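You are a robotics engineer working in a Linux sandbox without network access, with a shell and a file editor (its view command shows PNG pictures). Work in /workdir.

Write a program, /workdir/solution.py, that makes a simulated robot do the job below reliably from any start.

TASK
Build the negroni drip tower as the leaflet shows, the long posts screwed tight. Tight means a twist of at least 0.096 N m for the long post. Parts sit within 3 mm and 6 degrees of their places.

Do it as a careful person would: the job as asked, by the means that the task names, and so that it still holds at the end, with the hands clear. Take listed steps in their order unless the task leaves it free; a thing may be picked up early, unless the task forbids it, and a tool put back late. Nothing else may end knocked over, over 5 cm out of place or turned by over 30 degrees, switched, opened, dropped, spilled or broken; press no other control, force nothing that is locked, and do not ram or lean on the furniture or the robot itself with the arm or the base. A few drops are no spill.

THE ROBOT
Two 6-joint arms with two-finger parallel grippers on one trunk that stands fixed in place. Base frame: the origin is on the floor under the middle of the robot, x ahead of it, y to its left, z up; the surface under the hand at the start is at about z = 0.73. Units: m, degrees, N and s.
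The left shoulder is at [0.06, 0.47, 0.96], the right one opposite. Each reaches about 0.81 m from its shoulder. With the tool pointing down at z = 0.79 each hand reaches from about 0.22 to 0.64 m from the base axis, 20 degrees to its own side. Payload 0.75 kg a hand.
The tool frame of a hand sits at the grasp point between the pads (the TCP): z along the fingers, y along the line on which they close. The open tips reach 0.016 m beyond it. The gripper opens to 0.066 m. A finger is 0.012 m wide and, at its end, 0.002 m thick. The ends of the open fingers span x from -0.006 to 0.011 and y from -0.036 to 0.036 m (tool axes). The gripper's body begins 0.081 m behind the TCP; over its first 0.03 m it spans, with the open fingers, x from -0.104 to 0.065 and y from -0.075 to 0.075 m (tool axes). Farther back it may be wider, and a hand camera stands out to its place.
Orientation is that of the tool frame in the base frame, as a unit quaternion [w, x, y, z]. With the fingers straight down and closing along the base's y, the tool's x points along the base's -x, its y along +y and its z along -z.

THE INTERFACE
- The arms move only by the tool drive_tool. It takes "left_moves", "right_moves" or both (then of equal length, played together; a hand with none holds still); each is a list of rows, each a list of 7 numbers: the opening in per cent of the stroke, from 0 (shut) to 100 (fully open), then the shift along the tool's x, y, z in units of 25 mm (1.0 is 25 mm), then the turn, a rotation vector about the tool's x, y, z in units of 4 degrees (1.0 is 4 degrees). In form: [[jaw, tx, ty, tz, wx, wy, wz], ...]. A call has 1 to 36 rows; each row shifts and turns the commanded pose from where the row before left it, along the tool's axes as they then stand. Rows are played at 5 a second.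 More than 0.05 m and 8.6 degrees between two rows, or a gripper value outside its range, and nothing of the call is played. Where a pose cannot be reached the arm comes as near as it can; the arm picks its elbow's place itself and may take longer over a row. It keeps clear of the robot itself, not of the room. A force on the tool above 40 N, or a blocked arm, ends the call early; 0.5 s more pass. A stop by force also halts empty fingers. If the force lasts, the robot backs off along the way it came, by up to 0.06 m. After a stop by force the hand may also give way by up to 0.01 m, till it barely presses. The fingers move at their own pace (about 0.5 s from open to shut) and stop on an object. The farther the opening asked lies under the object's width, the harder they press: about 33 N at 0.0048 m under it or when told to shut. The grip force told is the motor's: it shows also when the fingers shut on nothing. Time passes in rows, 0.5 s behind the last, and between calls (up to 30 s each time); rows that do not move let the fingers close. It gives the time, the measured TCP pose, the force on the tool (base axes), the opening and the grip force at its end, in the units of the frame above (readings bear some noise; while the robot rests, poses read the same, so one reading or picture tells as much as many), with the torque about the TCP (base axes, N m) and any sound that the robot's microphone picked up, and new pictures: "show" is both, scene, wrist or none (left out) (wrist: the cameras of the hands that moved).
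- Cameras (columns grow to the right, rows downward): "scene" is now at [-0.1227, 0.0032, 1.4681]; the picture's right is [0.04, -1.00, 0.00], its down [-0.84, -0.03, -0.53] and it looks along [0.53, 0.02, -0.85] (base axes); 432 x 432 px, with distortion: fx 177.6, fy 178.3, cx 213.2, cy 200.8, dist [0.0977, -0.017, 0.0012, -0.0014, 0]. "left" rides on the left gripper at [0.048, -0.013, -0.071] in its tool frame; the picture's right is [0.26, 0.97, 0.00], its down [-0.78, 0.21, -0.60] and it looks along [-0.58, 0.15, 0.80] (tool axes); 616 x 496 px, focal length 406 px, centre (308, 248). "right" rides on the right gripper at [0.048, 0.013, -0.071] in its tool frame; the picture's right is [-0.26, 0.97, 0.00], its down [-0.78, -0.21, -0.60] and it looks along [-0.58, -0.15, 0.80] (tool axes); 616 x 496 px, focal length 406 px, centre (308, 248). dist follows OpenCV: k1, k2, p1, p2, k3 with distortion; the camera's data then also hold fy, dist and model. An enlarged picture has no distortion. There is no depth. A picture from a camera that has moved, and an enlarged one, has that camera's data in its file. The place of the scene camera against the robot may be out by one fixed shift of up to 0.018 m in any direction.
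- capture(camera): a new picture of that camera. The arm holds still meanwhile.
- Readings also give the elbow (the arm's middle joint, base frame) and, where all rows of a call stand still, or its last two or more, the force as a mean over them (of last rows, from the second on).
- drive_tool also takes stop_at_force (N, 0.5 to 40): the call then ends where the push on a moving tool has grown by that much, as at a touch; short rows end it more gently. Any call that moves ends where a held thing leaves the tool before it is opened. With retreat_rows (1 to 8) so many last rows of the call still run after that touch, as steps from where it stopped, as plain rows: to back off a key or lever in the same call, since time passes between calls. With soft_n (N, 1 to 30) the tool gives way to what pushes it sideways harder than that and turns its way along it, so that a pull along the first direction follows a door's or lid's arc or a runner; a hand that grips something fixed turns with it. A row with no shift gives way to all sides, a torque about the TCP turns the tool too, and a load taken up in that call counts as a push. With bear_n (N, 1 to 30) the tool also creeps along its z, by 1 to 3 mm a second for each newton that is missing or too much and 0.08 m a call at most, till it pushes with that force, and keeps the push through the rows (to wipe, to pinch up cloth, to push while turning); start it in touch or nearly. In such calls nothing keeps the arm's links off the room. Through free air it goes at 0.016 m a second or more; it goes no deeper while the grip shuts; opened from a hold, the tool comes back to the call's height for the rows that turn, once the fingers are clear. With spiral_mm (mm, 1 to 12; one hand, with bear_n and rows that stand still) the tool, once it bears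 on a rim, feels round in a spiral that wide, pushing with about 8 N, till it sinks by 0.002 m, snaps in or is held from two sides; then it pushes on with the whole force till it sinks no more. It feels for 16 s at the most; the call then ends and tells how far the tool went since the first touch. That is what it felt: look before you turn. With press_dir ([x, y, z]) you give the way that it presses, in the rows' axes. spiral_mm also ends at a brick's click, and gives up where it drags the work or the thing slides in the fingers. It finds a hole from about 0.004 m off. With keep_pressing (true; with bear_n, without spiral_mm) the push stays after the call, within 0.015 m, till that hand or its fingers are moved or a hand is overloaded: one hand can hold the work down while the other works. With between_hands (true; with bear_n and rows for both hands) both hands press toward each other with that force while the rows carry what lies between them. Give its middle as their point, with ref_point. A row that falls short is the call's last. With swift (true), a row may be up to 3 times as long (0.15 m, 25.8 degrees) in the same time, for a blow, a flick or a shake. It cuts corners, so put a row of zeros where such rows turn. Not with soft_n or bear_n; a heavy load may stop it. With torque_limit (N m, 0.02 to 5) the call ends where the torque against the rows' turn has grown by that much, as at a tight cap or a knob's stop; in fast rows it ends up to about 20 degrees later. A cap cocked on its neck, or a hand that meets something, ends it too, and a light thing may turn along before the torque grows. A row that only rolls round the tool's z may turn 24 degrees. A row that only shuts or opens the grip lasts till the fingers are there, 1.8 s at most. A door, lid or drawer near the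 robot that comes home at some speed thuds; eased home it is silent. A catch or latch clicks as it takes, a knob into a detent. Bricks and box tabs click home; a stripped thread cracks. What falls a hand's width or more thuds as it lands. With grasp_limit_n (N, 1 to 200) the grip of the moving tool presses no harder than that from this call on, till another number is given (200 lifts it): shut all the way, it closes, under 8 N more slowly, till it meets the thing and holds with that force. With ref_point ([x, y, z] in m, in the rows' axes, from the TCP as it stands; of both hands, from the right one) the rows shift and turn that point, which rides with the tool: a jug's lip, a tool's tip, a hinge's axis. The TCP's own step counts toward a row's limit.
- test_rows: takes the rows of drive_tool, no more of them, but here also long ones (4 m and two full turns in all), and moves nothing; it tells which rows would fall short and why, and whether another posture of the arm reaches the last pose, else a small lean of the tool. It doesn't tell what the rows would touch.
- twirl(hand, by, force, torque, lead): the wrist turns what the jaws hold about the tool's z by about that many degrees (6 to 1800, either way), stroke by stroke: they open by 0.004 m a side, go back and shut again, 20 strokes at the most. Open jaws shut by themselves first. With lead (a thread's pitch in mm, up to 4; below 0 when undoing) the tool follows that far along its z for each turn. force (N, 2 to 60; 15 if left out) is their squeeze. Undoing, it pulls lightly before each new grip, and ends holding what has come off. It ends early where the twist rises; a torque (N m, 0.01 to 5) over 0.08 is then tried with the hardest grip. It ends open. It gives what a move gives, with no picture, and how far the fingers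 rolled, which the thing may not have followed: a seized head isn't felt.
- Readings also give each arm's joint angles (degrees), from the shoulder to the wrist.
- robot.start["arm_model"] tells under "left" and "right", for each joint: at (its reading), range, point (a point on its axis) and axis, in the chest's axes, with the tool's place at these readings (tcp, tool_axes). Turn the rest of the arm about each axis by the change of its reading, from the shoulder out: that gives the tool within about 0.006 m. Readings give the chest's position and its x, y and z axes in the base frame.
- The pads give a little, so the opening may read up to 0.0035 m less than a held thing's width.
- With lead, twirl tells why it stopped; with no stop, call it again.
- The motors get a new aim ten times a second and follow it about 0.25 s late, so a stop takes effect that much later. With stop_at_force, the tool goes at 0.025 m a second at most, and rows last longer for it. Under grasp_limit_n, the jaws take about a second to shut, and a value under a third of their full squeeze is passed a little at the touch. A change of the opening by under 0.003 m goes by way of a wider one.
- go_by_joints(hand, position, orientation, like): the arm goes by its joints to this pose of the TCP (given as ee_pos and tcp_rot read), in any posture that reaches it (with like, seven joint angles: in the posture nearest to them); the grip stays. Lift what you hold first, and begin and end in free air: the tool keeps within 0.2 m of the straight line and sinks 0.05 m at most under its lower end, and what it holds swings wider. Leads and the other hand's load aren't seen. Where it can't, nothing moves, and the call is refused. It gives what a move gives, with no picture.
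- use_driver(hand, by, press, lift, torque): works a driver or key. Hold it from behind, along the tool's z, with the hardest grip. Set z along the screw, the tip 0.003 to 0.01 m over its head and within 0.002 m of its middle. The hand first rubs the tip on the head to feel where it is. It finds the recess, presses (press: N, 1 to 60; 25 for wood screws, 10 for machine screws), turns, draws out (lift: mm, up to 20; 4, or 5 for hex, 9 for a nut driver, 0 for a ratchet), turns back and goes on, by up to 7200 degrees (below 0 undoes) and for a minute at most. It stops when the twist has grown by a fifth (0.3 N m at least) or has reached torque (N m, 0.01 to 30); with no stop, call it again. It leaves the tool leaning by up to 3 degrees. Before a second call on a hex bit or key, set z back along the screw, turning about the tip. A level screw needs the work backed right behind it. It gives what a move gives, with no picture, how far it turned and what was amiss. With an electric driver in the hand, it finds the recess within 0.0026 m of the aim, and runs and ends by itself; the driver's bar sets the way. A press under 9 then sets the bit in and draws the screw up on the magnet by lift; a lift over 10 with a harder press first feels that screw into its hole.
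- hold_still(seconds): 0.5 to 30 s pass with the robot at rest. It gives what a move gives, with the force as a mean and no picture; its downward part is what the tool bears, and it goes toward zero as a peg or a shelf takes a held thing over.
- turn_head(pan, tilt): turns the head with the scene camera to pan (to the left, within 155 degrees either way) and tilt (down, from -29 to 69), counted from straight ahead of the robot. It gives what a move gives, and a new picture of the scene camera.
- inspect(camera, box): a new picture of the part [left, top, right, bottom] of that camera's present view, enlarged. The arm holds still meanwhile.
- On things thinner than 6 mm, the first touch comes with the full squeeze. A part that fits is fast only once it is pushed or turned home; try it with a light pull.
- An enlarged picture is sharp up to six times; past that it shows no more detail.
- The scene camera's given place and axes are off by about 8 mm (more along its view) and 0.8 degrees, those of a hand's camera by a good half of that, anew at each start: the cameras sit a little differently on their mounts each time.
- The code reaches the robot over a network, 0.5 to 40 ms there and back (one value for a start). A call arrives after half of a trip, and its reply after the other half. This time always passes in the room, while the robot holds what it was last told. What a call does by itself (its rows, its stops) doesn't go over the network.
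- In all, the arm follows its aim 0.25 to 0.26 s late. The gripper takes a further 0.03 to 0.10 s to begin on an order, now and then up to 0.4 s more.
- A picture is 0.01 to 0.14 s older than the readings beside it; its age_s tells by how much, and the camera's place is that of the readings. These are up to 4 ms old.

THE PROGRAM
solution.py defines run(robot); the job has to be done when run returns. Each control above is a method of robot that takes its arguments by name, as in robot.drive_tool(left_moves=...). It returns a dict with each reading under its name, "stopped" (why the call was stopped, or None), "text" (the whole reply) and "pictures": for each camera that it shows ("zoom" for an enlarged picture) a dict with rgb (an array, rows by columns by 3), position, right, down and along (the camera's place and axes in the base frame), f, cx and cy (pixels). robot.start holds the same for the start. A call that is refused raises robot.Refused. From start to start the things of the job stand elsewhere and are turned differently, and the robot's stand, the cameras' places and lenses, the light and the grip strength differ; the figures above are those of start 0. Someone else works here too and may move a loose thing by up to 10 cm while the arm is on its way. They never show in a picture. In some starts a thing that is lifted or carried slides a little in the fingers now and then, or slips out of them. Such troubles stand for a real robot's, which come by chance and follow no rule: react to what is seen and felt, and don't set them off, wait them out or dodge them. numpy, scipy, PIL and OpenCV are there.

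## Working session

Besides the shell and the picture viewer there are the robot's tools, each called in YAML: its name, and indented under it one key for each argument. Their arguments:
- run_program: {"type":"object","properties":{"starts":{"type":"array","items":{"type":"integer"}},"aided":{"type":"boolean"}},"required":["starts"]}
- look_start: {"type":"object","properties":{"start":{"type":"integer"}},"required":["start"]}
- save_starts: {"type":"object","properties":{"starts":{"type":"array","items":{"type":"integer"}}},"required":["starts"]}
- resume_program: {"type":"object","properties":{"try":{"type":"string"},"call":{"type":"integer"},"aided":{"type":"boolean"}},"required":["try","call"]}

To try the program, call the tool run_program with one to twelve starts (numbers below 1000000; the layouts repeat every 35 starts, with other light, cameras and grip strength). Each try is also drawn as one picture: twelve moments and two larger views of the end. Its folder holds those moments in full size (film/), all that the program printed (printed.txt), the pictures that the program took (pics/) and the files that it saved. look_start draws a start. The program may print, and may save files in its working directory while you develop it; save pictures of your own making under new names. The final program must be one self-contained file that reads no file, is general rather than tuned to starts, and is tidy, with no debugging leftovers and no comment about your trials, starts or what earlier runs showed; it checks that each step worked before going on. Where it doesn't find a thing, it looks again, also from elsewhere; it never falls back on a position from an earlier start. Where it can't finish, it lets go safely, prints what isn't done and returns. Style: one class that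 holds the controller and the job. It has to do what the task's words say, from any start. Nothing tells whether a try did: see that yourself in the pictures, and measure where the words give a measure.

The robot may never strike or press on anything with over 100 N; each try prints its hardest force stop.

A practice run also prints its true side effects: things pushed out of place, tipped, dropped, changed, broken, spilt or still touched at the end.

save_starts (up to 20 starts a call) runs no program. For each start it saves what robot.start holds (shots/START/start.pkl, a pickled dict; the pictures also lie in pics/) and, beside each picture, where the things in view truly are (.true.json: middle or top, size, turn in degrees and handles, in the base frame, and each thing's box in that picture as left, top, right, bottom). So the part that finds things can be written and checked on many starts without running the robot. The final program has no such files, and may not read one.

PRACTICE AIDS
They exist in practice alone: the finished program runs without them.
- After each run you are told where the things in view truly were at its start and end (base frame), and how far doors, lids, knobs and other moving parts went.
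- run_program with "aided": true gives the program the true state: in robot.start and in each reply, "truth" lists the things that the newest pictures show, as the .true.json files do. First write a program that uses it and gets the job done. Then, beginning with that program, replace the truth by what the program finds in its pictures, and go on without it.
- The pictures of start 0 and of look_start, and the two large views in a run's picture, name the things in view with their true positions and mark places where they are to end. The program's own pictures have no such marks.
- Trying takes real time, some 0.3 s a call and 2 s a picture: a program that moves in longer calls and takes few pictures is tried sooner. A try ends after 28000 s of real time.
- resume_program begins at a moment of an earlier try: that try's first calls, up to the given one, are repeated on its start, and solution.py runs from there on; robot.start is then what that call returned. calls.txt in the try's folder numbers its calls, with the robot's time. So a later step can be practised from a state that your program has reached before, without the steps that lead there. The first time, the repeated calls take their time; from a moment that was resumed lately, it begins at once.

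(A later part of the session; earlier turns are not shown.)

```bash
cd /workdir && cat src/f_plans.py src/c_motion.py; cat dev/x1.py dev/vl.py dev/ed.py dev/mk.sh
```

```text
    # ------------------------------------------------------------ planning ahead

    def seat_of(self, name):
        """A part's goal in the tower. The valve's knob has to face the label, and the shelves lie along the base."""
        x, z, depth = SEATS[name]
        yaws = [90 * self.label_side] if name == "valve" else range(0, 360, 15 if self.things[name].shape.round else 180)
        return Record(parent="base", depth=depth,
                      frames=[self.where("base") @ shift(x, 0, z) @ turn(2, yaw * DEG) for yaw in yaws])

    def waiting(self):
        """The parts that are not in the tower yet, in the leaflet's order."""
        return [name for name in SEATS if self.things[name].parent != "base"]

    def cost_later(self, name, start):
        """How hard a part's step will be from this pose, with the tower at its site and built up to that step."""
        state, waiting = self.saved(), self.waiting()
        if self.site is not None:
            self.put("base", self.site, np.zeros(6))
        for earlier in waiting[:waiting.index(name)]:
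            self.put(earlier, shift(SEATS[earlier][0], 0, SEATS[earlier][1]), np.zeros(6), "base")
        plan = self.plan_move(name, self.picks(name, start), self.seat_of(name))
        self.restore(state)
        return plan.cost if plan else np.inf

    def over_post(self, hand, base, x):
        """The tool pose at which a hand grips the long post at x from above, at the start of a stroke."""
        q = self.joints_at(hand, shift(*apply(base, (x, 0, SCREWED_HOME + 115))) @ turn(1, np.pi))
        return self.locate_tool(hand, np.append(q[:5], -SIDE[hand] * STROKE / 2))[0]

    def screwing_hand(self, base, x):
        """How awkward it is to screw in the post at x, and the better hand for it."""
        options = []
        for hand in SIDE:
            tool = self.over_post(hand, base, x)
            if norm((tool[:3, 3] - apply(base, (x, 0, 0)))[:2]) < 1:
                options.append((self.strain(hand, tool @ turn(2, STROKE / 2), LIFT)[0], hand))
        return min(options, default=(np.inf, None))

    def swept_by(self, start, end):
        """The room that the base takes up on a straight way between two poses."""
        outline = SHAPES["base"].body.points * (1, 1, 8)
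        return hull(np.vstack([apply(start, outline), apply(end, outline)]))

    def clouds(self, names):
        return {name: surround([cloud(apply(self.where(name), self.things[name].shape.points))]) for name in names}

    def in_the_way(self, site, clouds):
        """Those of the things that would come too near the base on its way to a site, or there."""
        base = self.where("base")
        bodies = self.swept_by(base, base), self.swept_by(base, site), self.swept_by(site, site)
        gaps = {name: [body_gaps(body, np.eye(4), around)[0] for body in bodies] for name, around in clouds.items()}
        return [name for name, (now, on_the_way, there) in gaps.items()
                if on_the_way < min(now - 1, 11) or there < min(14, now + 14 * (norm(site - base).max() > 1))]

    def choose_site(self):
        """Chooses where to drag the base, so that the arms reach all of the tower and few parts have to make room."""
        base, options = self.where("base"), []
        fixed = [name for name in self.known() if name in (*FIXTURES, *SHELVES, *RACKED)]
        fixed, loose = self.clouds(fixed), self.clouds(self.known(but=["base", *fixed]))
        for x, y in [base[:2, 3], *itertools.product(range(260, 530, 14), range(-200, 220, 14))]:
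            site = pose(base[:3, :3], (x, y, base[2, 3]))
            cost = sum(self.screwing_hand(site, hole)[0] for hole in (-SPAN, SPAN))
            if cost < np.inf and self.over_table(apply(site, SHAPES["base"].body.points)).min() > 6:
                if not self.in_the_way(site, fixed):
                    cost += sum((max(0, from_shoulder(hand, site[:3, 3])[0] - 540) / 45) ** 2 for hand in SIDE)
                    options.append((cost + 1.2 * len(self.in_the_way(site, loose)) + (norm(site - base).max() > 1), site))
        best, tried = (np.inf, None), []
        for cost, self.site in sorted(options, key=lambda option: option[0]):
            if cost < best[0] and len(tried) < 25 and all(norm(self.site - other).max() > 18 for other in tried):
                tried.append(self.site)
                for name in ("pale shelf", "dark shelf", *RACKED):
                    if cost < best[0]:
                        cost += min(self.cost_later(name, self.where(name)), 25) / (1 if name in SHELVES else 3)
                best = min(best, (cost, self.site), key=lambda option: option[0])
        self.site = best[1]
        if self.site is None:
            raise Failure("there is no place for the tower within reach")

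    def rate_spots(self, name, spots):
        """How unhandy places on the table are for a part, and how much room it would have there."""
        form, base = self.things[name].shape, self.where("base")
        site = base if self.site is None else self.site
        bodies = [(self.things[other].shape.body, inverse(self.where(other))) for other in self.known(but=[name])]
        bodies.append((self.swept_by(base, site), np.eye(4)))
        probes = spots[:, None] + UP * np.array([8, 22, 45, 75])[:, None]
        room = np.min([(apply(back, probes) @ body.planes[:, :3].T + body.planes[:, 3]).max(2).min(1)
                       for body, back in bodies], axis=0) - norm(form.points[:, :2]).max()
        reaches = [from_shoulder(hand, spots)[0] for hand in SIDE if from_shoulder(hand, self.where(name)[:3, 3])[0] < 770]
        shortfalls = ((45 - room) / 18, (200 - norm(spots - site[:3, 3])) / 60, (110 - self.over_table(spots)) / 45,
                      (PLATE_FRONT + 90 - spots[:, 0]) / 30)
        return (np.min([np.square((reach - 430) / 90) for reach in reaches or [0 * room]], axis=0)
                + np.square(np.maximum(shortfalls, 0)).sum(0)), room

    def free_spots(self, name):
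        """Places on the table where a part could wait, the handiest first."""
        spots = np.array(list(itertools.product(range(240, 660, 12), range(-640, 600, 12), [TABLE])))
        (costs, room), chosen = self.rate_spots(name, spots), []
        for k in np.argsort(costs):
            if room[k] > 14 and len(chosen) < 24 and all(norm(spots[k] - spots[other]) > 55 for other in chosen):
                if self.over_table(spots[k]) > self.things[name].shape.radius + 15:
                    chosen.append(k)
        return spots[chosen]

    def plan_relocation(self, name):
        """The cost and the goal of the best move to a spot from which the part's own step is possible.

        An upended part that cannot be laid on its side is let go just over the table, tipped so that it rights itself.
        """
        form, now = self.things[name].shape, self.where(name)
        rests = [(0, 0)] + [(tilt, 0) for tilt in form.leanings if tilt < UPENDED and tilt_of(now) > 15 * DEG]
        rests += [(70 * DEG, 4), (70 * DEG, 20)] * bool(tilt_of(now) > UPENDED)
        best, picks = (np.inf, None), self.picks(name, now)
        for tilt, fall in [rest for rest in rests if tilt_of(now) - rest[0] < 130 * DEG]:
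            any_yaw = form.round and tilt == 0 and name != "valve"
            for count, spot in enumerate(self.free_spots(name)):
                if best[0] < 6 + 2 * count:
                    return best
                frames = [shift(*spot + fall * UP) @ resting(form, tilt, yaw * DEG) for yaw in range(0, 360, 15)]
                if not self.plan_move(name, picks, Record(parent=None, depth=0, frames=frames), best[0]):
                    continue
                for choice in [frames] if any_yaw else [[frame] for frame in frames[::3]]:
                    goal = Record(parent=None, depth=0, frames=choice)
                    plan = self.plan_move(name, picks, goal, best[0] - 2 - fall / 2)
                    if plan:
                        cost = plan.cost + fall / 2 + self.cost_later(name, choice[0])
                        best = min(best, (cost, goal), key=lambda option: option[0])
            if best[0] < 30:
                break
        return best

    def push_ways(self, name):
        """Yields the free ways on which a part could be pushed to a handier place, with the gain, the best first."""
        form, now = self.things[name].shape, self.where(name)
        middle = apply(now, form.centre) * (1, 1, 0) + TABLE * UP
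        gaps = {other: self.nearness(name, now, [other]) for other in self.known(but=[name])}
        ways = np.array([length * turn(2, angle * DEG)[:3, 0] for angle in range(0, 360, 15) for length in (35, 70, 110)])
        gains = self.rate_spots(name, middle[None])[0] - self.rate_spots(name, middle + ways)[0]
        for k in np.argsort(-gains):
            frames = [shift(*ways[k] * part) @ now for part in np.linspace(0.1, 1, 6)]
            if gains[k] > 0.3 and self.over_table(middle + 1.5 * ways[k]) > min(form.radius + 20, self.over_table(middle)):
                if all(self.nearness(name, frame, [other]) > min(gap, 6) - 2.5
                       for other, gap in gaps.items() if gap < 120 for frame in frames):
                    yield gains[k], ways[k]

    def stances(self, name, around):
        """The easiest ways for the fingertips to get down to where a part lies: each a cost, a hand and its tool pose."""
        form, now, result = self.things[name].shape, self.where(name), []
        foot = apply(now, form.centre) * (1, 1, 0) + UP * max(apply(now, form.points)[:, 2].min(), TABLE)
        for hand, swing, lean, roll in itertools.product(SIDE, range(-90, 91, 15), (0, 15, 30, 40, 50), range(0, 360, 15)):
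            tool = (shift(*foot + UP * (4 + 5 * np.sin(lean * DEG))) @ turn(2, from_shoulder(hand, foot)[1] + swing * DEG)
                    @ turn(1, np.pi - lean * DEG) @ turn(2, roll * DEG) @ shift(-PAD_X, 0, -PAD_TIP))
            cost, readings = self.strain(hand, tool, LIFT) if abs(tool[2, 1]) < 0.2 and (lean or not swing) else (0, None)
            if readings:
                result.append((cost + (lean / 28) ** 2 + self.crowding(hand, readings, 20, around[hand]), hand, tool))
        return sorted((stance for stance in result if stance[0] < np.inf), key=lambda stance: stance[0])[:60]

    def plan_push(self, name):
        """The best way to shift a part along the table, either pinched anyhow or with the fingertips behind it."""
        points, own = apply(self.where(name), self.things[name].shape.points), self.clouds([name])[name]
        around, best = {hand: self.surroundings(hand, but=[name], parked=True) for hand in SIDE}, Record(cost=np.inf)

        def room(tool, jaw):
            fingers = [body_gaps(finger, tool @ shift(y=side * jaw / 2), own)[0] for finger, side in zip(FINGERS, (-1, 1))]
            return min(*fingers, *(body_gaps(body, tool, own)[0] - 4 for body in HAND))

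        for (gain, way), (cost, hand, tool), pinch in itertools.product(
                list(self.push_ways(name))[:24], self.stances(name, around), (True, False)):
            ahead, across = unit(way), tool[:3, 1]
            cost += -gain + (3 * abs(across @ self.where(name)[:3, 2]) if pinch
                             else 2 + 6 * max(0.3 - tool[:3, 2] @ ahead, 0) + 2 * abs(across @ ahead))
            if cost >= best.cost or not pinch and tool[:3, 2] @ ahead < -0.3:
                continue
            jaw = min(0.45 * np.ptp(points @ np.cross(ahead, UP)), 30) * (abs(across @ ahead) < 0.4)
            starts = ([(tool, jaw) for jaw in range(26, 67, 8)] if pinch
                      else [(shift(*-back * ahead) @ tool, jaw) for back in range(12, 130, 4)])
            tool, jaw = next((start for start in starts if room(*start) > 4), (None, None))
            for part in (0, 0.5, 1):
                strain, readings = (np.inf, None) if tool is None else self.strain(hand, shift(*way * part) @ tool, LIFT)
                hopeful = readings and cost < best.cost
                cost += (strain + self.crowding(hand, readings, jaw, around[hand])) / 3 if hopeful else np.inf
            if cost < best.cost:
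                best = Record(cost=cost, hand=hand, jaw=jaw, tool=tool, way=way, pinch=pinch)
        return best if best.cost < np.inf else None

    def resting_on(self, name):
        """The waiting parts that stand on this one."""
        bottoms = {other: apply(self.where(other), self.things[other].shape.points)[:, 2].min() for other in self.waiting()}
        return [other for other, bottom in bottoms.items()
                if bottom > bottoms[name] + 7 and self.nearness(other, self.where(other), [name]) < 3.5]

    # ------------------------------------------------------------ moving the arms

    def joints_at(self, hand, tool):
        """The joint readings at which the tool truly has this pose."""
        arm = self.arms[hand]
        plain = inverse(self.stand_error(hand)) @ tool @ inverse(nudge(self.mean[arm.jitter]))
        return joints_for(hand, plain) - self.mean[arm.offsets]

    def lag(self, hand, q):
        arm = self.arms[hand]
        return (joint_lag(q) + arm.bias)[arm.way, range(6)]

    def lose_command(self, hand):
        """After the robot has moved a hand by itself, its command is only roughly known."""
        arm = self.arms[hand]
        arm.exact, arm.command = False, links(hand, arm.q - self.lag(hand, arm.q))[-1]

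    def renew_command(self, hand):
        """Makes the command known exactly again, without much of a move. Close to the robot's body that has to wait."""
        arm = self.arms[hand]
        command = links(hand, arm.q - self.lag(hand, arm.q))[-1]
        with suppress(self.robot.Refused):
            self.take(self.robot.go_by_joints(
                hand=hand, position=list(command[:3, 3] / 1000), like=list(np.insert(arm.q / DEG, 2, 0)),
                orientation=list(np.roll(Rotation.from_matrix(command[:3, :3]).as_quat(), 1))))
            arm.exact, arm.command = True, command

    def drive(self, hand, commands, **options):
        """Plays commanded poses as rows, in the robot's steps of 0.1 mm and 0.01 degrees. Gives the view, if asked for."""
        arm, views = self.arms[hand], {}
        for first in range(0, len(commands), 36):
            rows = []
            for command in commands[first:first + 36]:
                step = inverse(arm.command) @ command
                degrees, way = Rotation.from_matrix(step[:3, :3]).as_rotvec(degrees=True).round(2), step[:3, 3].round(1)
                rows.append([100 * arm.jaw / OPEN, *way / 25, *degrees / 4])
                arm.command = arm.command @ nudge([*degrees * DEG, *way])
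            reply = self.robot.drive_tool(**{hand + "_moves": np.array(rows).tolist()}, **options)
            views = self.take(reply)
            if reply["stopped"] or "out of reach" in reply["text"]:
                self.lose_command(hand)
            if reply["stopped"] and "torque grew" not in reply["stopped"]:
                raise Failure(f"the {hand} arm was stopped: {reply['stopped']}")
        return views.get(hand)

    def follow(self, hand, path, free=True):
        """Takes the joints through these readings, one a row, leading each joint by its friction."""
        arm = self.arms[hand]
        start, turned_at, commands = arm.q, arm.q.copy(), []
        for k, q in enumerate(path):
            ahead = path[min(k + 2, len(path) - 1)] - turned_at
            arm.way = np.where(np.abs(ahead) > 0.07 * DEG, ahead > 0, arm.way)
            turned_at = np.where(arm.way, np.maximum(turned_at, q), np.minimum(turned_at, q))
            command = links(hand, q - self.lag(hand, q))[-1]
            last = commands[-1] if commands else arm.command
            count = int(max(norm(command[:3, 3] - last[:3, 3]) / 48, norm(rotation_between(last, command)) / 0.145)) + 1
            commands += [between(last, command, (n + 1) / count) for n in range(count)]
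        self.fade(arm.jitter, JITTER, np.exp(-norm(path[-1] - start) / 0.4))
        self.drive(hand, commands + commands[-1:])
        if free:
            error = arm.q - path[-1]
            sliding = (np.abs(arm.q - start) > 0.15 * DEG) | (error * (2 * arm.way - 1) > 0)
            arm.bias[arm.way, range(6)] += np.where(sliding, 0.6, 0.4) * np.clip(error, -0.6 * DEG, 0.6 * DEG)
            arm.bias = np.clip(arm.bias, -0.8 * DEG, 0.8 * DEG)

    def line(self, hand, start, end, pace):
        """Joint readings along a straight line between two true poses, a pace apart."""
        count = int(max(norm(end[:3, 3] - start[:3, 3]) / pace, norm(rotation_between(start, end)) / (0.006 * pace))) + 1
        return [self.joints_at(hand, between(start, end, (k + 1) / count)) for k in range(count)]

    def slide(self, hand, tool, pace=10.0, free=True):
        """Moves the tool in a straight line to a true pose."""
        path = self.line(hand, self.where(hand), tool, pace)
        if min(joint_room(q) for q in path) < -7 * DEG:
            raise Failure(f"the {hand} arm cannot reach")
        self.follow(hand, path, free)

    def settle(self, hand, tool, point=(0, 0, 0), tolerance=0.6, tries=4):
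        """Corrects the pose till a point that rides with the tool is in its place."""
        for _ in range(tries):
            now = self.where(hand)
            error = (apply(tool, point) - apply(now, point)) * (1, 1, 0.5)
            if norm(error) < tolerance and norm(rotation_between(now, tool)) < 0.8 * DEG:
                return
            self.follow(hand, [self.joints_at(hand, tool)])

    def set_jaw(self, hand, opening):
        arm = self.arms[hand]
        arm.jaw = min(opening, OPEN)
        self.drive(hand, [arm.command] * 3)

    def hand_view(self, hand):
        return self.drive(hand, [self.arms[hand].command], show="wrist")

    # ------------------------------------------------------------ keeping clear

    def surroundings(self, hand, but=(), parked=False):
        """Point clouds of all that this arm could hit."""
        clouds = [cloud(apply(self.where(name), self.things[name].shape.points)) for name in self.known(but)
                  if self.things[name].parent != hand]
        clouds += [cloud(stroke((PLATE_FRONT, y, PLATE_TOP), (PLATE_FRONT, y + 200, PLATE_TOP), 6)[0])
                   for y in range(-600, 600, 200)]
        for body, frame in self.bodies(OTHER[hand], PARKED if parked else None):
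            corners, parts = apply(frame, body.points), np.linspace(0, 1, 9)[:, None]
            clouds.append(cloud(np.vstack([a + parts * (b - a) for a, b in itertools.combinations(corners, 2)])))
        return surround(clouds)

    def gaps(self, hand, q, jaw, around, load=(), ease=3.0):
        """Distances from the arm's bodies and its load to the table and to things near. Fingers may come closer."""
        bodies = self.bodies(hand, q, jaw)
        bodies += [(body, bodies[2][1] @ frame) for body, frame in load]
        result = []
        for k, (body, frame) in enumerate(bodies):
            x, _, z = apply(frame, body.points).T
            over_table = np.minimum(z - TABLE, np.maximum(z - PLATE_TOP, x - PLATE_FRONT)).min()
            result += [gap + ease * (k < 2) for gap in (over_table, *body_gaps(body, frame, around))]
        return np.array(result)

    def grasp_of(self, name):
        """The pose of a held thing in its hand."""
        thing = self.things[name]
        return thing.frame @ nudge(self.mean[thing.index])

    def load(self, hand):
        """The body that a hand holds, if any, with its pose in the hand."""
        name = self.arms[hand].held
        return [(self.things[name].shape.body, self.grasp_of(name))] if name else []

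    def route(self, hand, goal, margin):
        """Joint readings to pass through, on straight joint moves, to get to the goal clear of everything."""
        arm, around, load = self.arms[hand], self.surroundings(hand), self.load(hand)
        jaw = arm.gap if arm.held else max(arm.gap, arm.jaw)
        ends = [(links(hand, q)[-1][:3, 3], self.gaps(hand, q, jaw, around, load).min()) for q in (arm.q, goal)]

        def clear(a, b):
            count = int(np.abs(b - a) @ LEVERS / 14) + 1
            for k in self.random.permutation(count):
                q = a + (b - a) * (k + 1) / count
                position = links(hand, q)[-1][:3, 3]
                needed = min(margin, *(gap - 1.5 + 0.25 * max(norm(position - end) - 30, 0) for end, gap in ends))
                if position[0] < 130 or self.gaps(hand, q, jaw, around, load).min() < needed:
                    return False
            return True

        def shortened(path):
            far = next(k for k in range(len(path) - 1, 0, -1) if k == 1 or clear(path[0], path[k]))
            return [path[far]] + (shortened(path[far:]) if far < len(path) - 1 else [])

        def ways_out(q):
            tool, paths = self.locate_tool(hand, q)[0], [[q]]
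            for frame in (shift(z=35) @ tool, shift(z=90) @ tool, tool @ shift(z=-BACK)):
                via = self.joints_at(hand, frame)
                paths += [[q, via]] * bool(joint_room(via) > 0 and np.abs(via - q).max() < 1 and clear(q, via))
            for path, height in itertools.product(paths[:], np.array([7, 15, 26]) * DEG):
                via = np.clip(path[-1] + height * np.array([0, -1.3, 0.6, 0, 0.5, 0]), JOINT_LOW, JOINT_HIGH)
                paths += [path + [via]] * clear(path[-1], via)
            return paths

        if clear(arm.q, goal):
            return [goal]
        trees = ways_out(arm.q), ways_out(goal)
        pairs = [(np.abs(np.diff(first + last[::-1], axis=0)).sum(0) @ LEVERS, first, last)
                 for first, last in itertools.product(*trees)]
        for _, first, last in sorted(pairs, key=lambda pair: pair[0]):
            if clear(first[-1], last[-1]):
                return shortened(first + last[::-1])
        for attempt in range(900):
            own, other = trees[attempt % 2], trees[1 - attempt % 2]
            branch = own[self.random.integers(len(own))]
            step = self.random.normal((0, -10, 8, 0, 2, 0), (12, 10, 14, 8, 10, 15)) * DEG
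            via = branch[-1] + self.random.uniform(0.2, 1.2) * (step + self.random.uniform(0, 0.4) * (other[0][0] - branch[-1]))
            via = np.clip(via, JOINT_LOW, JOINT_HIGH)
            if clear(branch[-1], via):
                own.append(branch + [via])
                nearest = min(other, key=lambda path: np.abs(path[-1] - via) @ LEVERS)
                if clear(via, nearest[-1]):
                    path = own[-1] + nearest[::-1]
                    return shortened(path[::-1] if attempt % 2 else path)
        raise Failure(f"no free way for the {hand} arm")

    def travel(self, hand, goal, margin=22.0):
        """Moves the arm through free air to these joint readings."""
        arm, path = self.arms[hand], []
        if not arm.exact:
            self.renew_command(hand)
        start = arm.q
        for via in self.route(hand, goal, margin):
            count = int(max(np.abs(via - start) @ LEVERS / 38, np.abs(via - start).max() / (5.5 * DEG))) + 2
            parts = np.linspace(0, 1, count + 1)[1:]
            path += [start + (via - start) * (part - np.sin(2 * np.pi * part) / 18) for part in parts] + [via]
            start = via
        self.follow(hand, path)

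    def park(self, hand):
        if np.abs(self.arms[hand].q - PARKED).max() > 4 * DEG:
            self.travel(hand, PARKED)
# x1.py RUN:call:name ... : redo an examine view as a stray -> /tmp/b.png
exec(open('/workdir/dev/vl.py').read())
from plot import grid
ims=[];old=TowerBuilder.evidence
def ev(s,v,o,*a):
    r=old(s,v,o,*a)
    if not a: print('   ev t%.0f %.0f/%d'%(tilt_of(s.where(o.name))/DEG,r,len(o.points)),end='')
    return r
TowerBuilder.evidence=ev
for a in sys.argv[1:]:
    run,k,n=a.split(':');n=n.replace('_',' ');b,v=vload(f"{run}/vw/{int(k):04d}*.pkl");T=b.where(n);th=b.things[n]
    th.hints=th.hints or [T];th.lost=True;b.observe(v,b.boards(),least=.6);b.sort_colours(v);t=time.process_time();print(a,end='');b.find(v,[n],near=T)
    print('  ->',th.lost,ps(b.where(n)),'%.0fs'%(time.process_time()-t),flush=True)
    im=crop(b,v,draw(b,v,[n],zoom=1 if 'post' in n else 1.5),n,150,1 if 'post' in n else 1.5);cv2.putText(im,a[4:],(5,14),0,.45,(255,255,0),1);ims.append(im)
grid(ims,6)
import sys;sys.path.insert(0,'/workdir/dev')
exec(open('/workdir/dev/lib.py').read())
class R0:
    def __init__(s): s.start=pickle.load(open('/workdir/shots/0/start.pkl','rb'))
def vload(pat,after=False):
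    f=sorted(glob.glob('/workdir/runs/'+pat))[0];v,m,c,t,arms,scene,to=pickle.load(open(f,'rb'))
    b=TowerBuilder(R0());v.rgb=cv2.imdecode(v.png,1);v.rgb=v.rgb[...,::-1].copy() if getattr(v,'jpg',0) else v.rgb;c=c.astype(float);v.image=colours(v.rgb)
    for x in t.values(): x.shape=SHAPES[x.kind];x.decoys=[]
    b.restore((m,c,t));b.arms=arms;b.scene=scene
    b.table_rays=to;b.label_side=-1
    if after:
        m,t=pickle.load(open(os.path.dirname(f)+'/after'+os.path.basename(f)[:4]+'.pkl','rb'))
        for x in t.values(): x.shape=SHAPES[x.kind]
        b.restore((m,c,t))
    return b,v
import os
def ps(T): return f"[{T[0,3]:.1f} {T[1,3]:.1f} {T[2,3]:.1f} y{yaw_of(T)/DEG:.0f} t{tilt_of(T)/DEG:.1f}]"
def crop(b,v,im,name,half=130,zoom=1):
    u=project(v,b.locate_camera(v.camera)[0],apply(b.where(name),b.things[name].shape.centre))*zoom
    return cv2.getRectSubPix(im,(2*half,2*half),tuple(map(float,u)))
def sload(pat):
    f=sorted(glob.glob('/workdir/runs/'+pat))[0];b=TowerBuilder(R0());b.__dict__.update(pickle.load(open(f,'rb')))
    for t in b.things.values(): t.shape=SHAPES[t.kind];t.decoys=getattr(t,'decoys',[])
    for a in b.arms.values():
        if len(a.stand)==3: a.stand=np.r_[b.new_state([0,0,0]),a.stand]
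    return b
def who(b,hand,q,jaw,n=None,load=()):
    R=[];B=b.bodies(hand,q,jaw);B+=[(body,B[2][1]@f) for body,f in load]
    for k,(body,frame) in enumerate(B):
        x,_,z=apply(frame,body.points).T
        R.append((round((z-TABLE).min()),k,'table'));R.append((round(np.maximum(z-PLATE_TOP,x-PLATE_FRONT).min()),k,'plate'))
        for m,c in b.clouds([m for m in b.known(but=[n]) if b.things[m].parent!=hand]).items(): R.append((round(body_gaps(body,frame,c)[0]),k,m))
    return sorted(R)[:2]
def best_grasps(b,n,top=4):
    R=[]
    for hand,grip in itertools.product(SIDE,b.things[n].shape.grips):
        ar=b.surroundings(hand,but=[n],parked=True);jaw=opening_for(grip[0])
        for cost,key,g in b.grasps(n,b.where(n),*grip):
            T=b.where(n)@g;qs=[b.joints_at(hand,F) for F in (T,shift(z=LIFT)@T,T@shift(z=-BACK))];room=min(joint_room(q) for q in qs)/DEG
            if room>-6 and abs(qs[0][3])<1.3 and T[2,2]<-.2 and abs(T[2,1])<.35:
                G=[b.gaps(hand,q,jaw,ar).min() for q in qs];R.append((min(room+2,min(G)-4),round(room,1),hand,key,np.round(qs[0]/DEG),np.round(G),jaw,qs[int(np.argmin(G))]))
    for r in sorted(R,key=lambda r:-r[0])[:top]: print('  ',*r[1:-1],who(b,r[2],r[-1],r[-2],n))
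def sub(f,a,b,n=1):
    f=f if '/' in f else __import__('glob').glob(f'/workdir/src/{f}_*.py')[0]
    s=open(f).read();assert s.count(a)>=1,(f,a);assert n==0 or s.count(a)==1,('many',f,a);open(f,'w').write(s.replace(a,b))
def cut(f,a,b,new):
    "replace from the start of a up to (not including) b"
    f=f if '/' in f else __import__('glob').glob(f'/workdir/src/{f}_*.py')[0]
    s=open(f).read();i=s.index(a);j=s.index(b,i+1) if b else len(s);open(f,'w').write(s[:i]+new+s[j:])
#!/bin/bash
# usage: mk.sh main.py  -> solution.py with dev hooks
cd /workdir; cat src/[a-y]_*.py dev/hooks.py dev/$1 > solution.py; python3 -m py_compile solution.py
```

```bash
cd /workdir && cat src/b_sight.py
```

```text
# ---------------------------------------------------------------- pictures

def project(view, camera, points):
    local = (points - camera[:3, 3]) @ camera[:3, :3]
    return local[..., :2] / np.maximum(local[..., 2:], 1.0) * view.f + view.centre


def colours(rgb):
    """Logarithmic brightness, two colour differences and the blue channel, lightly smoothed."""
    log = cv2.GaussianBlur(np.log(rgb.astype(np.float32) + 12), (0, 0), 0.8)
    red, green, blue = cv2.split(log)
    return cv2.merge([(red + green + blue) / 3, 1.8 * (red - green), 1.2 * ((red + green) / 2 - blue), blue])


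def sample(image, pixels, mode=cv2.INTER_LINEAR):
    pixels = pixels.astype(np.float32)
    return cv2.remap(image, pixels[..., 0], pixels[..., 1], mode, borderMode=cv2.BORDER_REPLICATE)


def edge_maps(image, scale, looks):
    """For each look and each of eight directions, how clearly such an edge or line crosses each pixel."""
    dx, dy = (cv2.Sobel(image[..., :3], cv2.CV_32F, *order, scale=0.25) for order in ((1, 0), (0, 1)))
    xx, xy, yy = (dx * dx).sum(2), (dx * dy).sum(2), (dy * dy).sum(2)
    blue, reach = cv2.GaussianBlur(image[..., 3], (0, 0), 0.5), LINE_WIDTH * scale / 2 + 1.6
    maps = []
    for look in range(looks):
        planes = []
        for angle in np.arange(8) * np.pi / 8:
            cos, sin = np.cos(angle), np.sin(angle)
            if look == EDGE:
                planes.append(np.sqrt(np.maximum(xx * cos * cos + 2 * xy * cos * sin + yy * sin * sin, 0)))
            else:
                line = blue if look == BRIGHT_LINE else -blue
                sides = [cv2.warpAffine(line, np.float32([[1, 0, way * cos], [0, 1, way * sin]]), line.shape[::-1],
                                        borderMode=cv2.BORDER_REPLICATE) for way in (-reach, reach)]
                planes.append(line - np.maximum(*sides))
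        maps += [np.maximum(planes[k] - 0.7 * np.maximum(planes[k - 4], 0), 0) for k in range(8)]
    return [(m * m / (m * m + 0.07 ** 2)).astype(np.float32) for m in maps]


def spread(maps, radius):
    """The maps widened by a radius in pixels, less their local mean so that clutter does not score."""
    result = []
    for plane in maps:
        if radius >= 2:
            plane = cv2.dilate(cv2.blur(plane, (2, 2)), np.ones((int(radius) + 1,) * 2, np.uint8))
        size = int(6 * radius + 7) | 1
        result.append(cv2.GaussianBlur(plane, (0, 0), 0.6 * radius) - 0.8 * cv2.blur(plane, (size, size)))
    return np.array(result)


def map_index(normals, looks):
    return np.round(np.arctan2(normals[:, 1], normals[:, 0]) / (np.pi / 8)).astype(int) % 8 + 8 * looks


def find_edges(image, pixels, normals, looks, scale, window):
    """For each outline point: the offset along its normal of the likeliest edge, and that edge's strength."""
    flank = int(round(LINE_WIDTH * min(scale, CLOSE_UP) + 3.2))
    offsets = np.arange(-2 * window - flank, 2 * window + flank + 1) / 2
    along = normals[:, ::-1] * (1, -1)
    line = pixels[:, None] + offsets[:, None] * normals[:, None]
    profile = sum(sample(image, line + way * along[:, None]) for way in (-1.4, 0, 1.4)) / 3
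    slope = norm(profile[:, flank + 2:2 - flank, :3] - profile[:, flank - 2:-2 - flank, :3])
    blue = cv2.GaussianBlur(profile[..., 3], (7, 1), 1.0) * np.where(looks == DARK_LINE, -1, 1)[:, None]
    ridge = blue[:, flank:-flank] - np.maximum(blue[:, :-2 * flank], blue[:, 2 * flank:])
    noise = np.percentile(slope, 25, axis=1, keepdims=True)
    strength = np.where(looks[:, None] == EDGE, slope, ridge) - np.minimum(noise, 1.5 * np.median(noise)) + 0.012
    offsets = offsets[flank:-flank]
    peaks = (strength[:, 1:-1] >= strength[:, :-2]) & (strength[:, 1:-1] >= strength[:, 2:])
    merit = peaks * np.minimum(strength[:, 1:-1], 0.25) * np.exp(-(offsets[1:-1] / window) ** 2)
    row, best = np.arange(len(pixels)), merit.argmax(1) + 1
    before, top, after = (strength[row, best + k] for k in (-1, 0, 1))
    fine = np.clip(0.5 * (before - after) / np.minimum(before - 2 * top + after, -1e-6), -1, 1)
    return offsets[best] + fine / 2, top * peaks[row, best - 1]


def behind(body, eye, points, margin):
    """Whether the sight lines from the eye to the points (in the body's frame) pass through the convex body."""
    start = body.planes[:, :3] @ eye + body.planes[:, 3] - margin
    rate = (points - eye) @ body.planes[:, :3].T
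    crossing = -start / np.where(np.abs(rate) < 1e-9, 1e-9, rate)
    enter = np.where(rate < 0, crossing, 0).max(1)
    leave = np.where(rate >= 0, crossing, 1).min(1)
    return enter < leave


def material_maps(image):
    """For each material, how well each pixel's colour suits it."""
    pixels = image[::4, ::4, :3].reshape(-1, 3)
    pixels = pixels[pixels[:, 0] > np.percentile(pixels[:, 0], 90) - 1.0]
    greenest = np.median(pixels[pixels[:, 1] <= np.percentile(pixels[:, 1], 15)], axis=0)
    colour = image[..., :3] - np.median(pixels[norm((pixels - greenest)[:, 1:]) < 0.12], axis=0)
    maps = {name: np.max([np.clip(1 - np.maximum(np.float32(low) - colour, colour - np.float32(high)).max(2) / 0.08, 0, 1)
                          for low, high in ranges], axis=0) for name, ranges in MATERIALS.items()}
    blue = image[..., 3]
    lines = blue - cv2.morphologyEx(blue, cv2.MORPH_OPEN, np.ones((5, 5), np.uint8))
    colourless = (colour[..., 1] < 0.55) & (colour[..., 2] < 0.35)
    maps["glass"] = cv2.dilate(np.clip(lines / 0.05 - 1, 0, 1) * colourless, np.ones((5, 5), np.uint8))
    return maps


def mean_support(support, unseen):
    return np.mean([value for value in support.values() if value is not None] or [unseen])


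class Failure(Exception):
    """A step could not be done."""


class TowerBuilder:
    """Holds the estimate of the world, the arm controller and the job."""

    def __init__(self, robot):
        self.robot = robot
        self.random = np.random.default_rng(0)
        self.mean, self.covariance = np.zeros(0), np.zeros((0, 0))
        self.things, self.arms = {}, {}
        self.scene = Record(mount=self.new_state([1.0 * DEG] * 3 + [11.0] * 3), given=np.eye(4))
        for hand in SIDE:
            self.arms[hand] = Record(
                offsets=self.new_state(np.array([1.6, 0.5, 0.5, 4.2, 2.0, 3.3]) * DEG),
                stand=self.new_state([0.4 * DEG, 0.4 * DEG, 0, 7.0, 7.0, 2.5]),
                mount=self.new_state([0.35 * DEG] * 3 + [4.5, 4.5, 6.0]), jitter=self.new_state(JITTER),
                exact=False, held=None, width=0.0, jaw=OPEN, bias=np.zeros((2, 6)), way=np.zeros(6, int))
        for name in ("base", *FIXTURES, *SEATS):
            kind = "full rack" if name == "rack" else name.rstrip(" 12")
            self.things[name] = Record(kind=kind, shape=SHAPES[kind], index=self.new_state(np.zeros(6)),
                                       frame=np.eye(4), parent=None, lost=True, hints=[], decoys=[],
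                                       tight=False, reseated=0)
        self.table_rays = self.site = self.label_side = None
        self.calibrated = False
        self.take(robot.start)
        for arm in self.arms.values():
            arm.command = arm.read

    # ------------------------------------------------------------ the estimate

    def new_state(self, deviations):
        """Adds unknowns to the filter and gives their indices."""
        index = np.arange(len(self.mean), len(self.mean) + len(deviations))
        self.mean = np.pad(self.mean, (0, len(index)))
        self.covariance = np.pad(self.covariance, (0, len(index)))
        self.forget(index, deviations)
        return index

    def forget(self, index, deviations):
        self.mean[index] = self.covariance[index, :] = self.covariance[:, index] = 0
        self.covariance[index, index] = np.square(deviations)

    def fade(self, index, deviations, kept):
        """Keeps only a part of what is known of these unknowns."""
        self.mean[index] *= kept
        self.covariance[index, :] *= kept
        self.covariance[:, index] *= kept
        self.covariance[index, index] += (1 - kept ** 2) * np.square(deviations)

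    def put(self, name, frame, deviations, parent=None, pivot=None):
        """Starts a thing afresh at a pose within its parent: the world (None), a hand or another thing.

        The deviations are turns about the pivot and shifts, both in the parent's axes.
        """
        thing = self.things[name]
        thing.frame, thing.parent, thing.lost = frame, parent, False
        self.forget(thing.index, np.zeros(6))
        self.doubt(name, deviations, pivot)

    def doubt(self, name, deviations, pivot=None):
        """Adds to the uncertainty of a thing's pose."""
        thing = self.things[name]
        pivot = apply(thing.frame, thing.shape.centre) if pivot is None else pivot
        ways = adjoint(inverse(thing.frame) @ shift(*pivot)) * deviations
        self.covariance[np.ix_(thing.index, thing.index)] += ways @ ways.T

    def doubt_layout(self):
        """Lets all things shift and turn together with the scene camera, which alone has placed them so far."""
        twists = adjoint(shift(*self.scene.given[:3, 3])) * [0, 0, 0.6 * DEG, 12, 12, 0]
        ways = np.zeros((len(self.mean), 6))
        for index, frame in [(self.scene.mount, self.scene.given), *((t.index, t.frame) for t in self.things.values())]:
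            ways[index] = adjoint(inverse(frame)) @ twists
        self.covariance += ways @ ways.T

    def saved(self):
        return self.mean.copy(), self.covariance.copy(), {name: copy(thing) for name, thing in self.things.items()}

    def restore(self, state):
        self.mean, self.covariance = state[0].copy(), state[1].copy()
        for name, thing in state[2].items():
            vars(self.things[name]).update(vars(thing))

    def locate(self, name):
        """The true pose of a hand's tool or of a thing, and how it twists with the unknowns."""
        change = np.zeros((6, len(self.mean)))
        if name is None:
            return np.eye(4), change
        if name in SIDE:
            return self.locate_tool(name, self.arms[name].q)
        thing = self.things[name]
        parent, change = self.locate(thing.parent)
        change[:, thing.index] = adjoint(parent @ thing.frame)
        return parent @ thing.frame @ nudge(self.mean[thing.index]), change

    def stand_error(self, hand):
        """The small motion by which a whole arm sits off its given place."""
        return SHOULDER[hand] @ nudge(self.mean[self.arms[hand].stand]) @ inverse(SHOULDER[hand])

    def locate_tool(self, hand, q):
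        arm, side, stand = self.arms[hand], SIDE[hand], self.stand_error(hand)
        frames = [stand @ frame for frame in links(hand, q + self.mean[arm.offsets])]
        change = np.zeros((6, len(self.mean)))
        for index, frame, axis in zip(arm.offsets, frames, (2, 1, 1, 2, 1, 2)):
            change[:, index] = adjoint(frame)[:, axis] * (side if axis == 2 else 1)
        change[:, arm.stand] = adjoint(SHOULDER[hand])
        change[:, arm.jitter] = adjoint(frames[-1])
        return frames[-1] @ nudge(self.mean[arm.jitter]), change

    def where(self, name):
        return self.locate(name)[0]

    def locate_camera(self, camera, q=None):
        if camera == "scene":
            nominal, change, index = self.scene.given, self.locate(None)[1], self.scene.mount
        else:
            tool, change = self.locate_tool(camera, self.arms[camera].q if q is None else q)
            nominal, index = tool @ CAMERA_ON_HAND[camera], self.arms[camera].mount
        change[:, index] = adjoint(nominal)
        return nominal @ nudge(self.mean[index]), change

    def take(self, reply):
        """Takes over the readings of a reply, and gives views of its pictures."""
        for hand, arm in self.arms.items():
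            if hand + "_ee_pos" in reply:
                rotation = Rotation.from_quat(np.roll(reply[hand + "_tcp_rot"], -1)).as_matrix()
                arm.read = pose(rotation, 1000 * np.array(reply[hand + "_ee_pos"]))
                arm.q = joints_for(hand, arm.read)
                arm.gap, arm.squeeze = 1000 * reply[hand + "_finger_gap"], reply[hand + "_finger_force"]
                arm.force, arm.torque = np.array(reply[hand + "_force"]), np.array(reply[hand + "_torque"])
        return {camera: self.view_of(camera, picture) for camera, picture in reply.get("pictures", {}).items()
                if camera != "zoom"}

    def view_of(self, camera, picture):
        axes = Rotation.from_matrix(np.array([picture[key] for key in ("right", "down", "along")]).T).as_matrix()
        if camera == "scene":
            self.scene.given = pose(axes, 1000 * np.array(picture["position"]))
        else:
            arm = self.arms[camera]
            arm.read = pose(axes @ CAMERA_ON_HAND[camera][:3, :3].T, arm.read[:3, 3])
            arm.q = joints_for(camera, arm.read)
        return Record(camera=camera, rgb=picture["rgb"], image=colours(picture["rgb"]), f=picture["f"],
                      centre=np.array([picture["cx"], picture["cy"]]) - 0.5)

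    # ------------------------------------------------------------ fitting shapes to pictures

    def bodies(self, hand, q=None, gap=None):
        """The convex bodies of an arm with their frames: fingers, hand, forearm, upper arm."""
        arm = self.arms[hand]
        q, gap = arm.q if q is None else q, arm.gap if gap is None else gap
        stand = self.stand_error(hand)
        frames = [stand @ frame for frame in links(hand, q + self.mean[arm.offsets])]
        tool = frames[-1]
        return ([(finger, tool @ shift(y=side * gap / 2)) for finger, side in zip(FINGERS, (-1, 1))]
                + [(body, tool) for body in HAND] + [(FOREARM, frames[3] @ shift(z=-300)), (UPPER_ARM, frames[1])])

    def screened(self, eye, points, name):
        """Which points of a thing lie behind the thing itself, and which behind other things."""
        by_itself, by_others = np.zeros(len(points), bool), behind(PLATE, eye, points, 3.0)
        rays = unit(eye - points)
        for other, thing in self.things.items():
            if thing.shape.glass or thing.lost and other != name:
                continue
            frame, result = self.where(other), by_itself if other == name else by_others
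            offset = apply(frame, thing.shape.centre) - points
            nearest = (offset * rays).sum(1)
            radius = thing.shape.radius + 1
            close = ~result & (nearest > -radius) & (norm(offset - nearest[:, None] * rays) < radius)
            if close.any():
                first = np.maximum(nearest[close] - radius, 0.9 if other == name else 3.0)
                depths = first[:, None] + np.linspace(0, 1, 56) ** 1.3 * (nearest[close] + radius - first)[:, None]
                probes = points[close, None] + depths[..., None] * rays[close, None]
                for piece in thing.shape.pieces:
                    inside = distance_to(piece, apply(inverse(frame @ piece.frame), probes)).min(1)
                    result[close] |= inside < (-0.4 if other == name else 0.4)
        return by_itself, by_others

    def hidden(self, view, eye, points, name):
        """The same, with the arms among the other things."""
        by_itself, by_others = self.screened(eye, points, name)
        for hand in SIDE:
            own = hand == view.camera
            for body, frame in self.bodies(hand)[:2 if own else None]:
                back = inverse(frame)
                by_others |= behind(body, apply(back, eye), apply(back, points), 1.0 if own else 3.0)
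        return by_itself, by_others

    def in_view(self, view, name):
        shape = self.things[name].shape
        camera = self.locate_camera(view.camera)[0]
        local = apply(inverse(camera) @ self.where(name), shape.points[::7])
        pixels = project(view, np.eye(4), local)
        return ((pixels > 0) & (pixels < view.image.shape[1::-1]) & (local[:, 2:] > 20)).all(1).sum() > 2

    def outline(self, view, name, occlusion=True):
        """Points on the visible edges of a thing, in its own frame, with their tangents."""
        thing, camera = self.things[name], self.locate_camera(view.camera)[0]
        frame, eye = self.where(name), camera[:3, 3]
        scale = view.f / norm(apply(frame, thing.shape.centre) - eye)
        step = max(3.0 / scale, thing.shape.radius / 28, 1.2)
        parts = []
        for piece in thing.shape.pieces:
            edges = turned_edges if piece.round else board_edges
            for points, tangents, look in edges(piece, apply(inverse(frame @ piece.frame), eye), step, scale > CLOSE_UP):
                parts.append(np.c_[apply(piece.frame, points), tangents @ piece.frame[:3, :3].T,
                                   np.full(len(points), look)])
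        parts, share = np.vstack(parts), 1.0
        if occlusion:
            world = apply(frame, parts[:, :3])
            pixels = project(view, camera, world)
            keep = (pixels > 3).all(1) & (pixels < np.array(view.image.shape[1::-1]) - 4).all(1)
            by_itself, by_others = self.hidden(view, eye, world, name)
            keep &= ((world - eye) @ camera[:3, 2] > 20) & ~by_itself & ~by_others
            parts, share = parts[keep], keep.sum() / max((~by_itself).sum(), 1)
        return Record(name=name, points=parts[:, :3], tangents=parts[:, 3:6], looks=parts[:, 6].astype(int),
                      scale=scale, share=share)

    def trace(self, view, outline):
        """An outline's pixels and normals, their motion with a nudge of the thing, and that nudge's unknowns."""
        camera, camera_change = self.locate_camera(view.camera)
        frame, change = self.locate(outline.name)
        relative = inverse(camera) @ frame
        local = apply(relative, outline.points)
        lens = np.zeros((len(local), 2, 3))
        lens[:, 0, 0] = lens[:, 1, 1] = 1
        lens[:, :, 2] = -local[:, :2] / local[:, 2:]
        lens = lens * (view.f / local[:, 2])[:, None, None] @ relative[:3, :3]
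        tangents = unit(np.einsum("nij,nj->ni", lens, outline.tangents))
        arms = outline.points - self.things[outline.name].shape.centre
        motion = np.concatenate([np.cross(arms[:, None], lens), lens], axis=2)
        centre = frame @ shift(*self.things[outline.name].shape.centre)
        return Record(pixels=local[:, :2] / local[:, 2:] * view.f + view.centre, normals=tangents[:, ::-1] * (1, -1),
                      motion=motion, change=adjoint(inverse(centre)) @ (change - camera_change),
                      eye=apply(inverse(centre), camera[:3, 3]))

    def search(self, view, outlines, most):
        """Moves the estimate, within its uncertainty and so many pixels, to where the outlines best meet the picture's edges."""
        traces = [self.trace(view, outline) for outline in outlines]
        change = np.vstack([trace.change for trace in traces])
        variances, ways = np.linalg.eigh(change @ self.covariance @ change.T)
        ways = ways[:, variances > 1e-12] / np.sqrt(variances[variances > 1e-12])
        states = self.covariance @ change.T @ ways
        stride = 1 + sum(len(outline.points) for outline in outlines) // 400
        moves = np.vstack([trace.motion @ (trace.change @ states) for trace in traces])[::stride]
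        pixels = np.vstack([trace.pixels for trace in traces])[::stride]
        planes = np.concatenate([map_index(trace.normals, outline.looks)
                                 for trace, outline in zip(traces, outlines)])[::stride]
        _, sizes, axes = np.linalg.svd(moves.reshape(-1, moves.shape[2]) / np.sqrt(len(moves)), full_matrices=False)
        if sizes[0] < 0.7:
            return
        axes, sizes = axes[sizes > 0.3], sizes[sizes > 0.3]
        axes, sizes = axes * np.minimum(most / sizes, 1)[:, None], np.minimum(sizes, most)
        moves, states = (moves @ axes.T).astype(np.float32), states @ axes.T
        margin = 3.5 * norm(sizes) + 20
        low = np.maximum(pixels.min(0) - margin, 0).astype(int)
        high = np.minimum(pixels.max(0) + margin, view.image.shape[1::-1]).astype(int)
        maps = edge_maps(view.image[low[1]:high[1], low[0]:high[0]], min(outlines[0].scale, CLOSE_UP), planes.max() // 8 + 1)
        radius = 2.0 ** np.clip(np.round(np.log2(sizes[0] / 5)), 0, 3)
        guesses = self.random.normal(size=(int(np.clip(400 * sizes[0], 1000, 9000)), len(sizes))) * 1.25
        guesses[0] = 0
        while radius >= 1:
            field = np.pad(spread(maps, radius), ((0, 0), (1, 1), (1, 1)))
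            for reach in (1.0, 0.6, 0.35):
                at = (pixels - low + 1.5).astype(np.float32) + np.tensordot(guesses.astype(np.float32), moves, (1, 2))
                at = np.clip(at, 0, high - low + 1).astype(np.int32)
                scores = field[planes, at[..., 1], at[..., 0]].mean(1) - 0.003 * (guesses ** 2).sum(1)
                best = guesses[np.argsort(-scores)[:int(20 * radius)]]
                steps = self.random.normal(size=(900, len(sizes))) * np.minimum(reach * radius * 1.3 / sizes, 0.7)
                guesses = np.vstack([best, best[self.random.integers(len(best), size=900)] + steps])
            radius /= 2
        self.mean = self.mean + states @ best[0]

    def refine(self, view, outlines, prior, window):
        """One step of the filter from the edges near the outlines. Gives the covariance and each one's support."""
        changes, weights, pulls, support = [], [], [], {}
        for outline in outlines:
            trace = self.trace(view, outline)
            offsets, strength = find_edges(view.image, trace.pixels, trace.normals, outline.looks,
                                           outline.scale, window + int(outline.scale / 3))
            tolerance = max(0.3 * window, 0.25 * outline.scale)
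            weight = np.clip((strength - 0.025) / 0.05, 0, 1) / (1 + (offsets / tolerance) ** 2) ** 2
            support[outline.name] = np.mean((strength > 0.04) & (np.abs(offsets) < max(1.1, 0.45 * outline.scale)))
            weight *= min(1.0, 80 / len(weight)) / max(0.6, 0.2 * outline.scale) ** 2
            rows = np.einsum("ni,nij->nj", trace.normals, trace.motion)
            information = rows.T @ (rows * weight[:, None])
            depth_error = np.r_[0, 0, 0, trace.eye * self.things[outline.name].shape.size_error]
            model_error = np.diag(np.square(MODEL_ERROR)) + np.outer(depth_error, depth_error)
            floor = np.linalg.inv(np.eye(6) + information @ model_error)
            changes.append(trace.change)
            weights.append(floor @ information)
            pulls.append(floor @ rows.T @ (weight * offsets))
        change, weight = np.vstack(changes), block_diag(*weights)
        gain = self.covariance @ change.T @ np.linalg.inv(np.eye(len(change))
                                                          + weight @ change @ self.covariance @ change.T)
        self.mean = prior + gain @ (np.concatenate(pulls) + weight @ change @ (self.mean - prior))
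        covariance = self.covariance - gain @ weight @ change @ self.covariance
        return (covariance + covariance.T) / 2, support

    def keep_above_table(self, name):
        """Where a fit has left a loose thing sunk in the table, lifts it the way that its pose is least sure."""
        thing = self.things[name]
        for _ in range(3 if thing.parent is None and name in SEATS else 0):
            frame, change = self.locate(name)
            points = apply(frame, thing.shape.points)
            lowest = points[points[:, 2].argmin()]
            rise = np.r_[np.cross(lowest, UP), UP] @ change[:, thing.index]
            way = self.covariance[np.ix_(thing.index, thing.index)] @ rise
            self.mean[thing.index] += way * max(TABLE - lowest[2], 0) / (rise @ way + 0.1)

    def observe(self, view, names, least=0.42, most=99.0):
        """Fits things to a view together. Gives their support: None where too little of them can be seen."""
        prior = self.mean.copy()

        def outlines_of(names):
            outlines = (self.outline(view, name) for name in names if self.in_view(view, name))
            return [outline for outline in outlines if len(outline.points) >= 22]

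        outlines = outlines_of(names)
        result = dict.fromkeys(names)
        if outlines:
            self.search(view, outlines, most)
            outlines = outlines_of(names)
        while outlines:
            for window in (3, 3, 2, 2):
                covariance, support = self.refine(view, outlines, prior, window)
            result.update(support)
            if min(support.values()) >= least:
                self.covariance = covariance
                for outline in outlines:
                    self.keep_above_table(outline.name)
                return result
            outlines = [outline for outline in outlines if support[outline.name] >= least]
        self.mean = prior
        return result
```

```bash
cd /workdir && grep -n "basket\|CLEAR\|def material_maps" src/a_geometry.py; sed -n '/^def material_maps/,/^def /p' src/a_geometry.py | head -50; OMP_NUM_THREADS=1 python3 dev/x1.py 042_start70:498:basket 042_start70:500:basket 042_start70:502:basket 042_start70:504:basket
```

```text
384:CLEAR = {"china": 0.76, "pale wood": 0.67, "dark wood": 0.6, "copper": 0.55, "steel": 0.42, "brass": 0.3, "glass": 0.0}
404:    "basket": shape("steel", turned(
436:         "dark shelf": (0, 138, 26), "chamber": (0, 127, 21), "basket": (0, 157, 27), "spreader": (0, 188, 6),
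042_start70:498:basket   ev t83 5/289   ev t99 21/305  -> False [358.8 -196.0 759.2 y86 t99.3] 1s
042_start70:500:basket  -> False [342.0 -125.6 749.7 y127 t81.1] 1s
042_start70:502:basket   ev t86 -67/313   ev t94 -4/295  -> False [302.3 -146.8 756.1 y30 t94.0] 1s
042_start70:504:basket   ev t82 22/305   ev t96 9/290  -> False [342.1 -125.1 749.8 y82 t82.0] 1s
```

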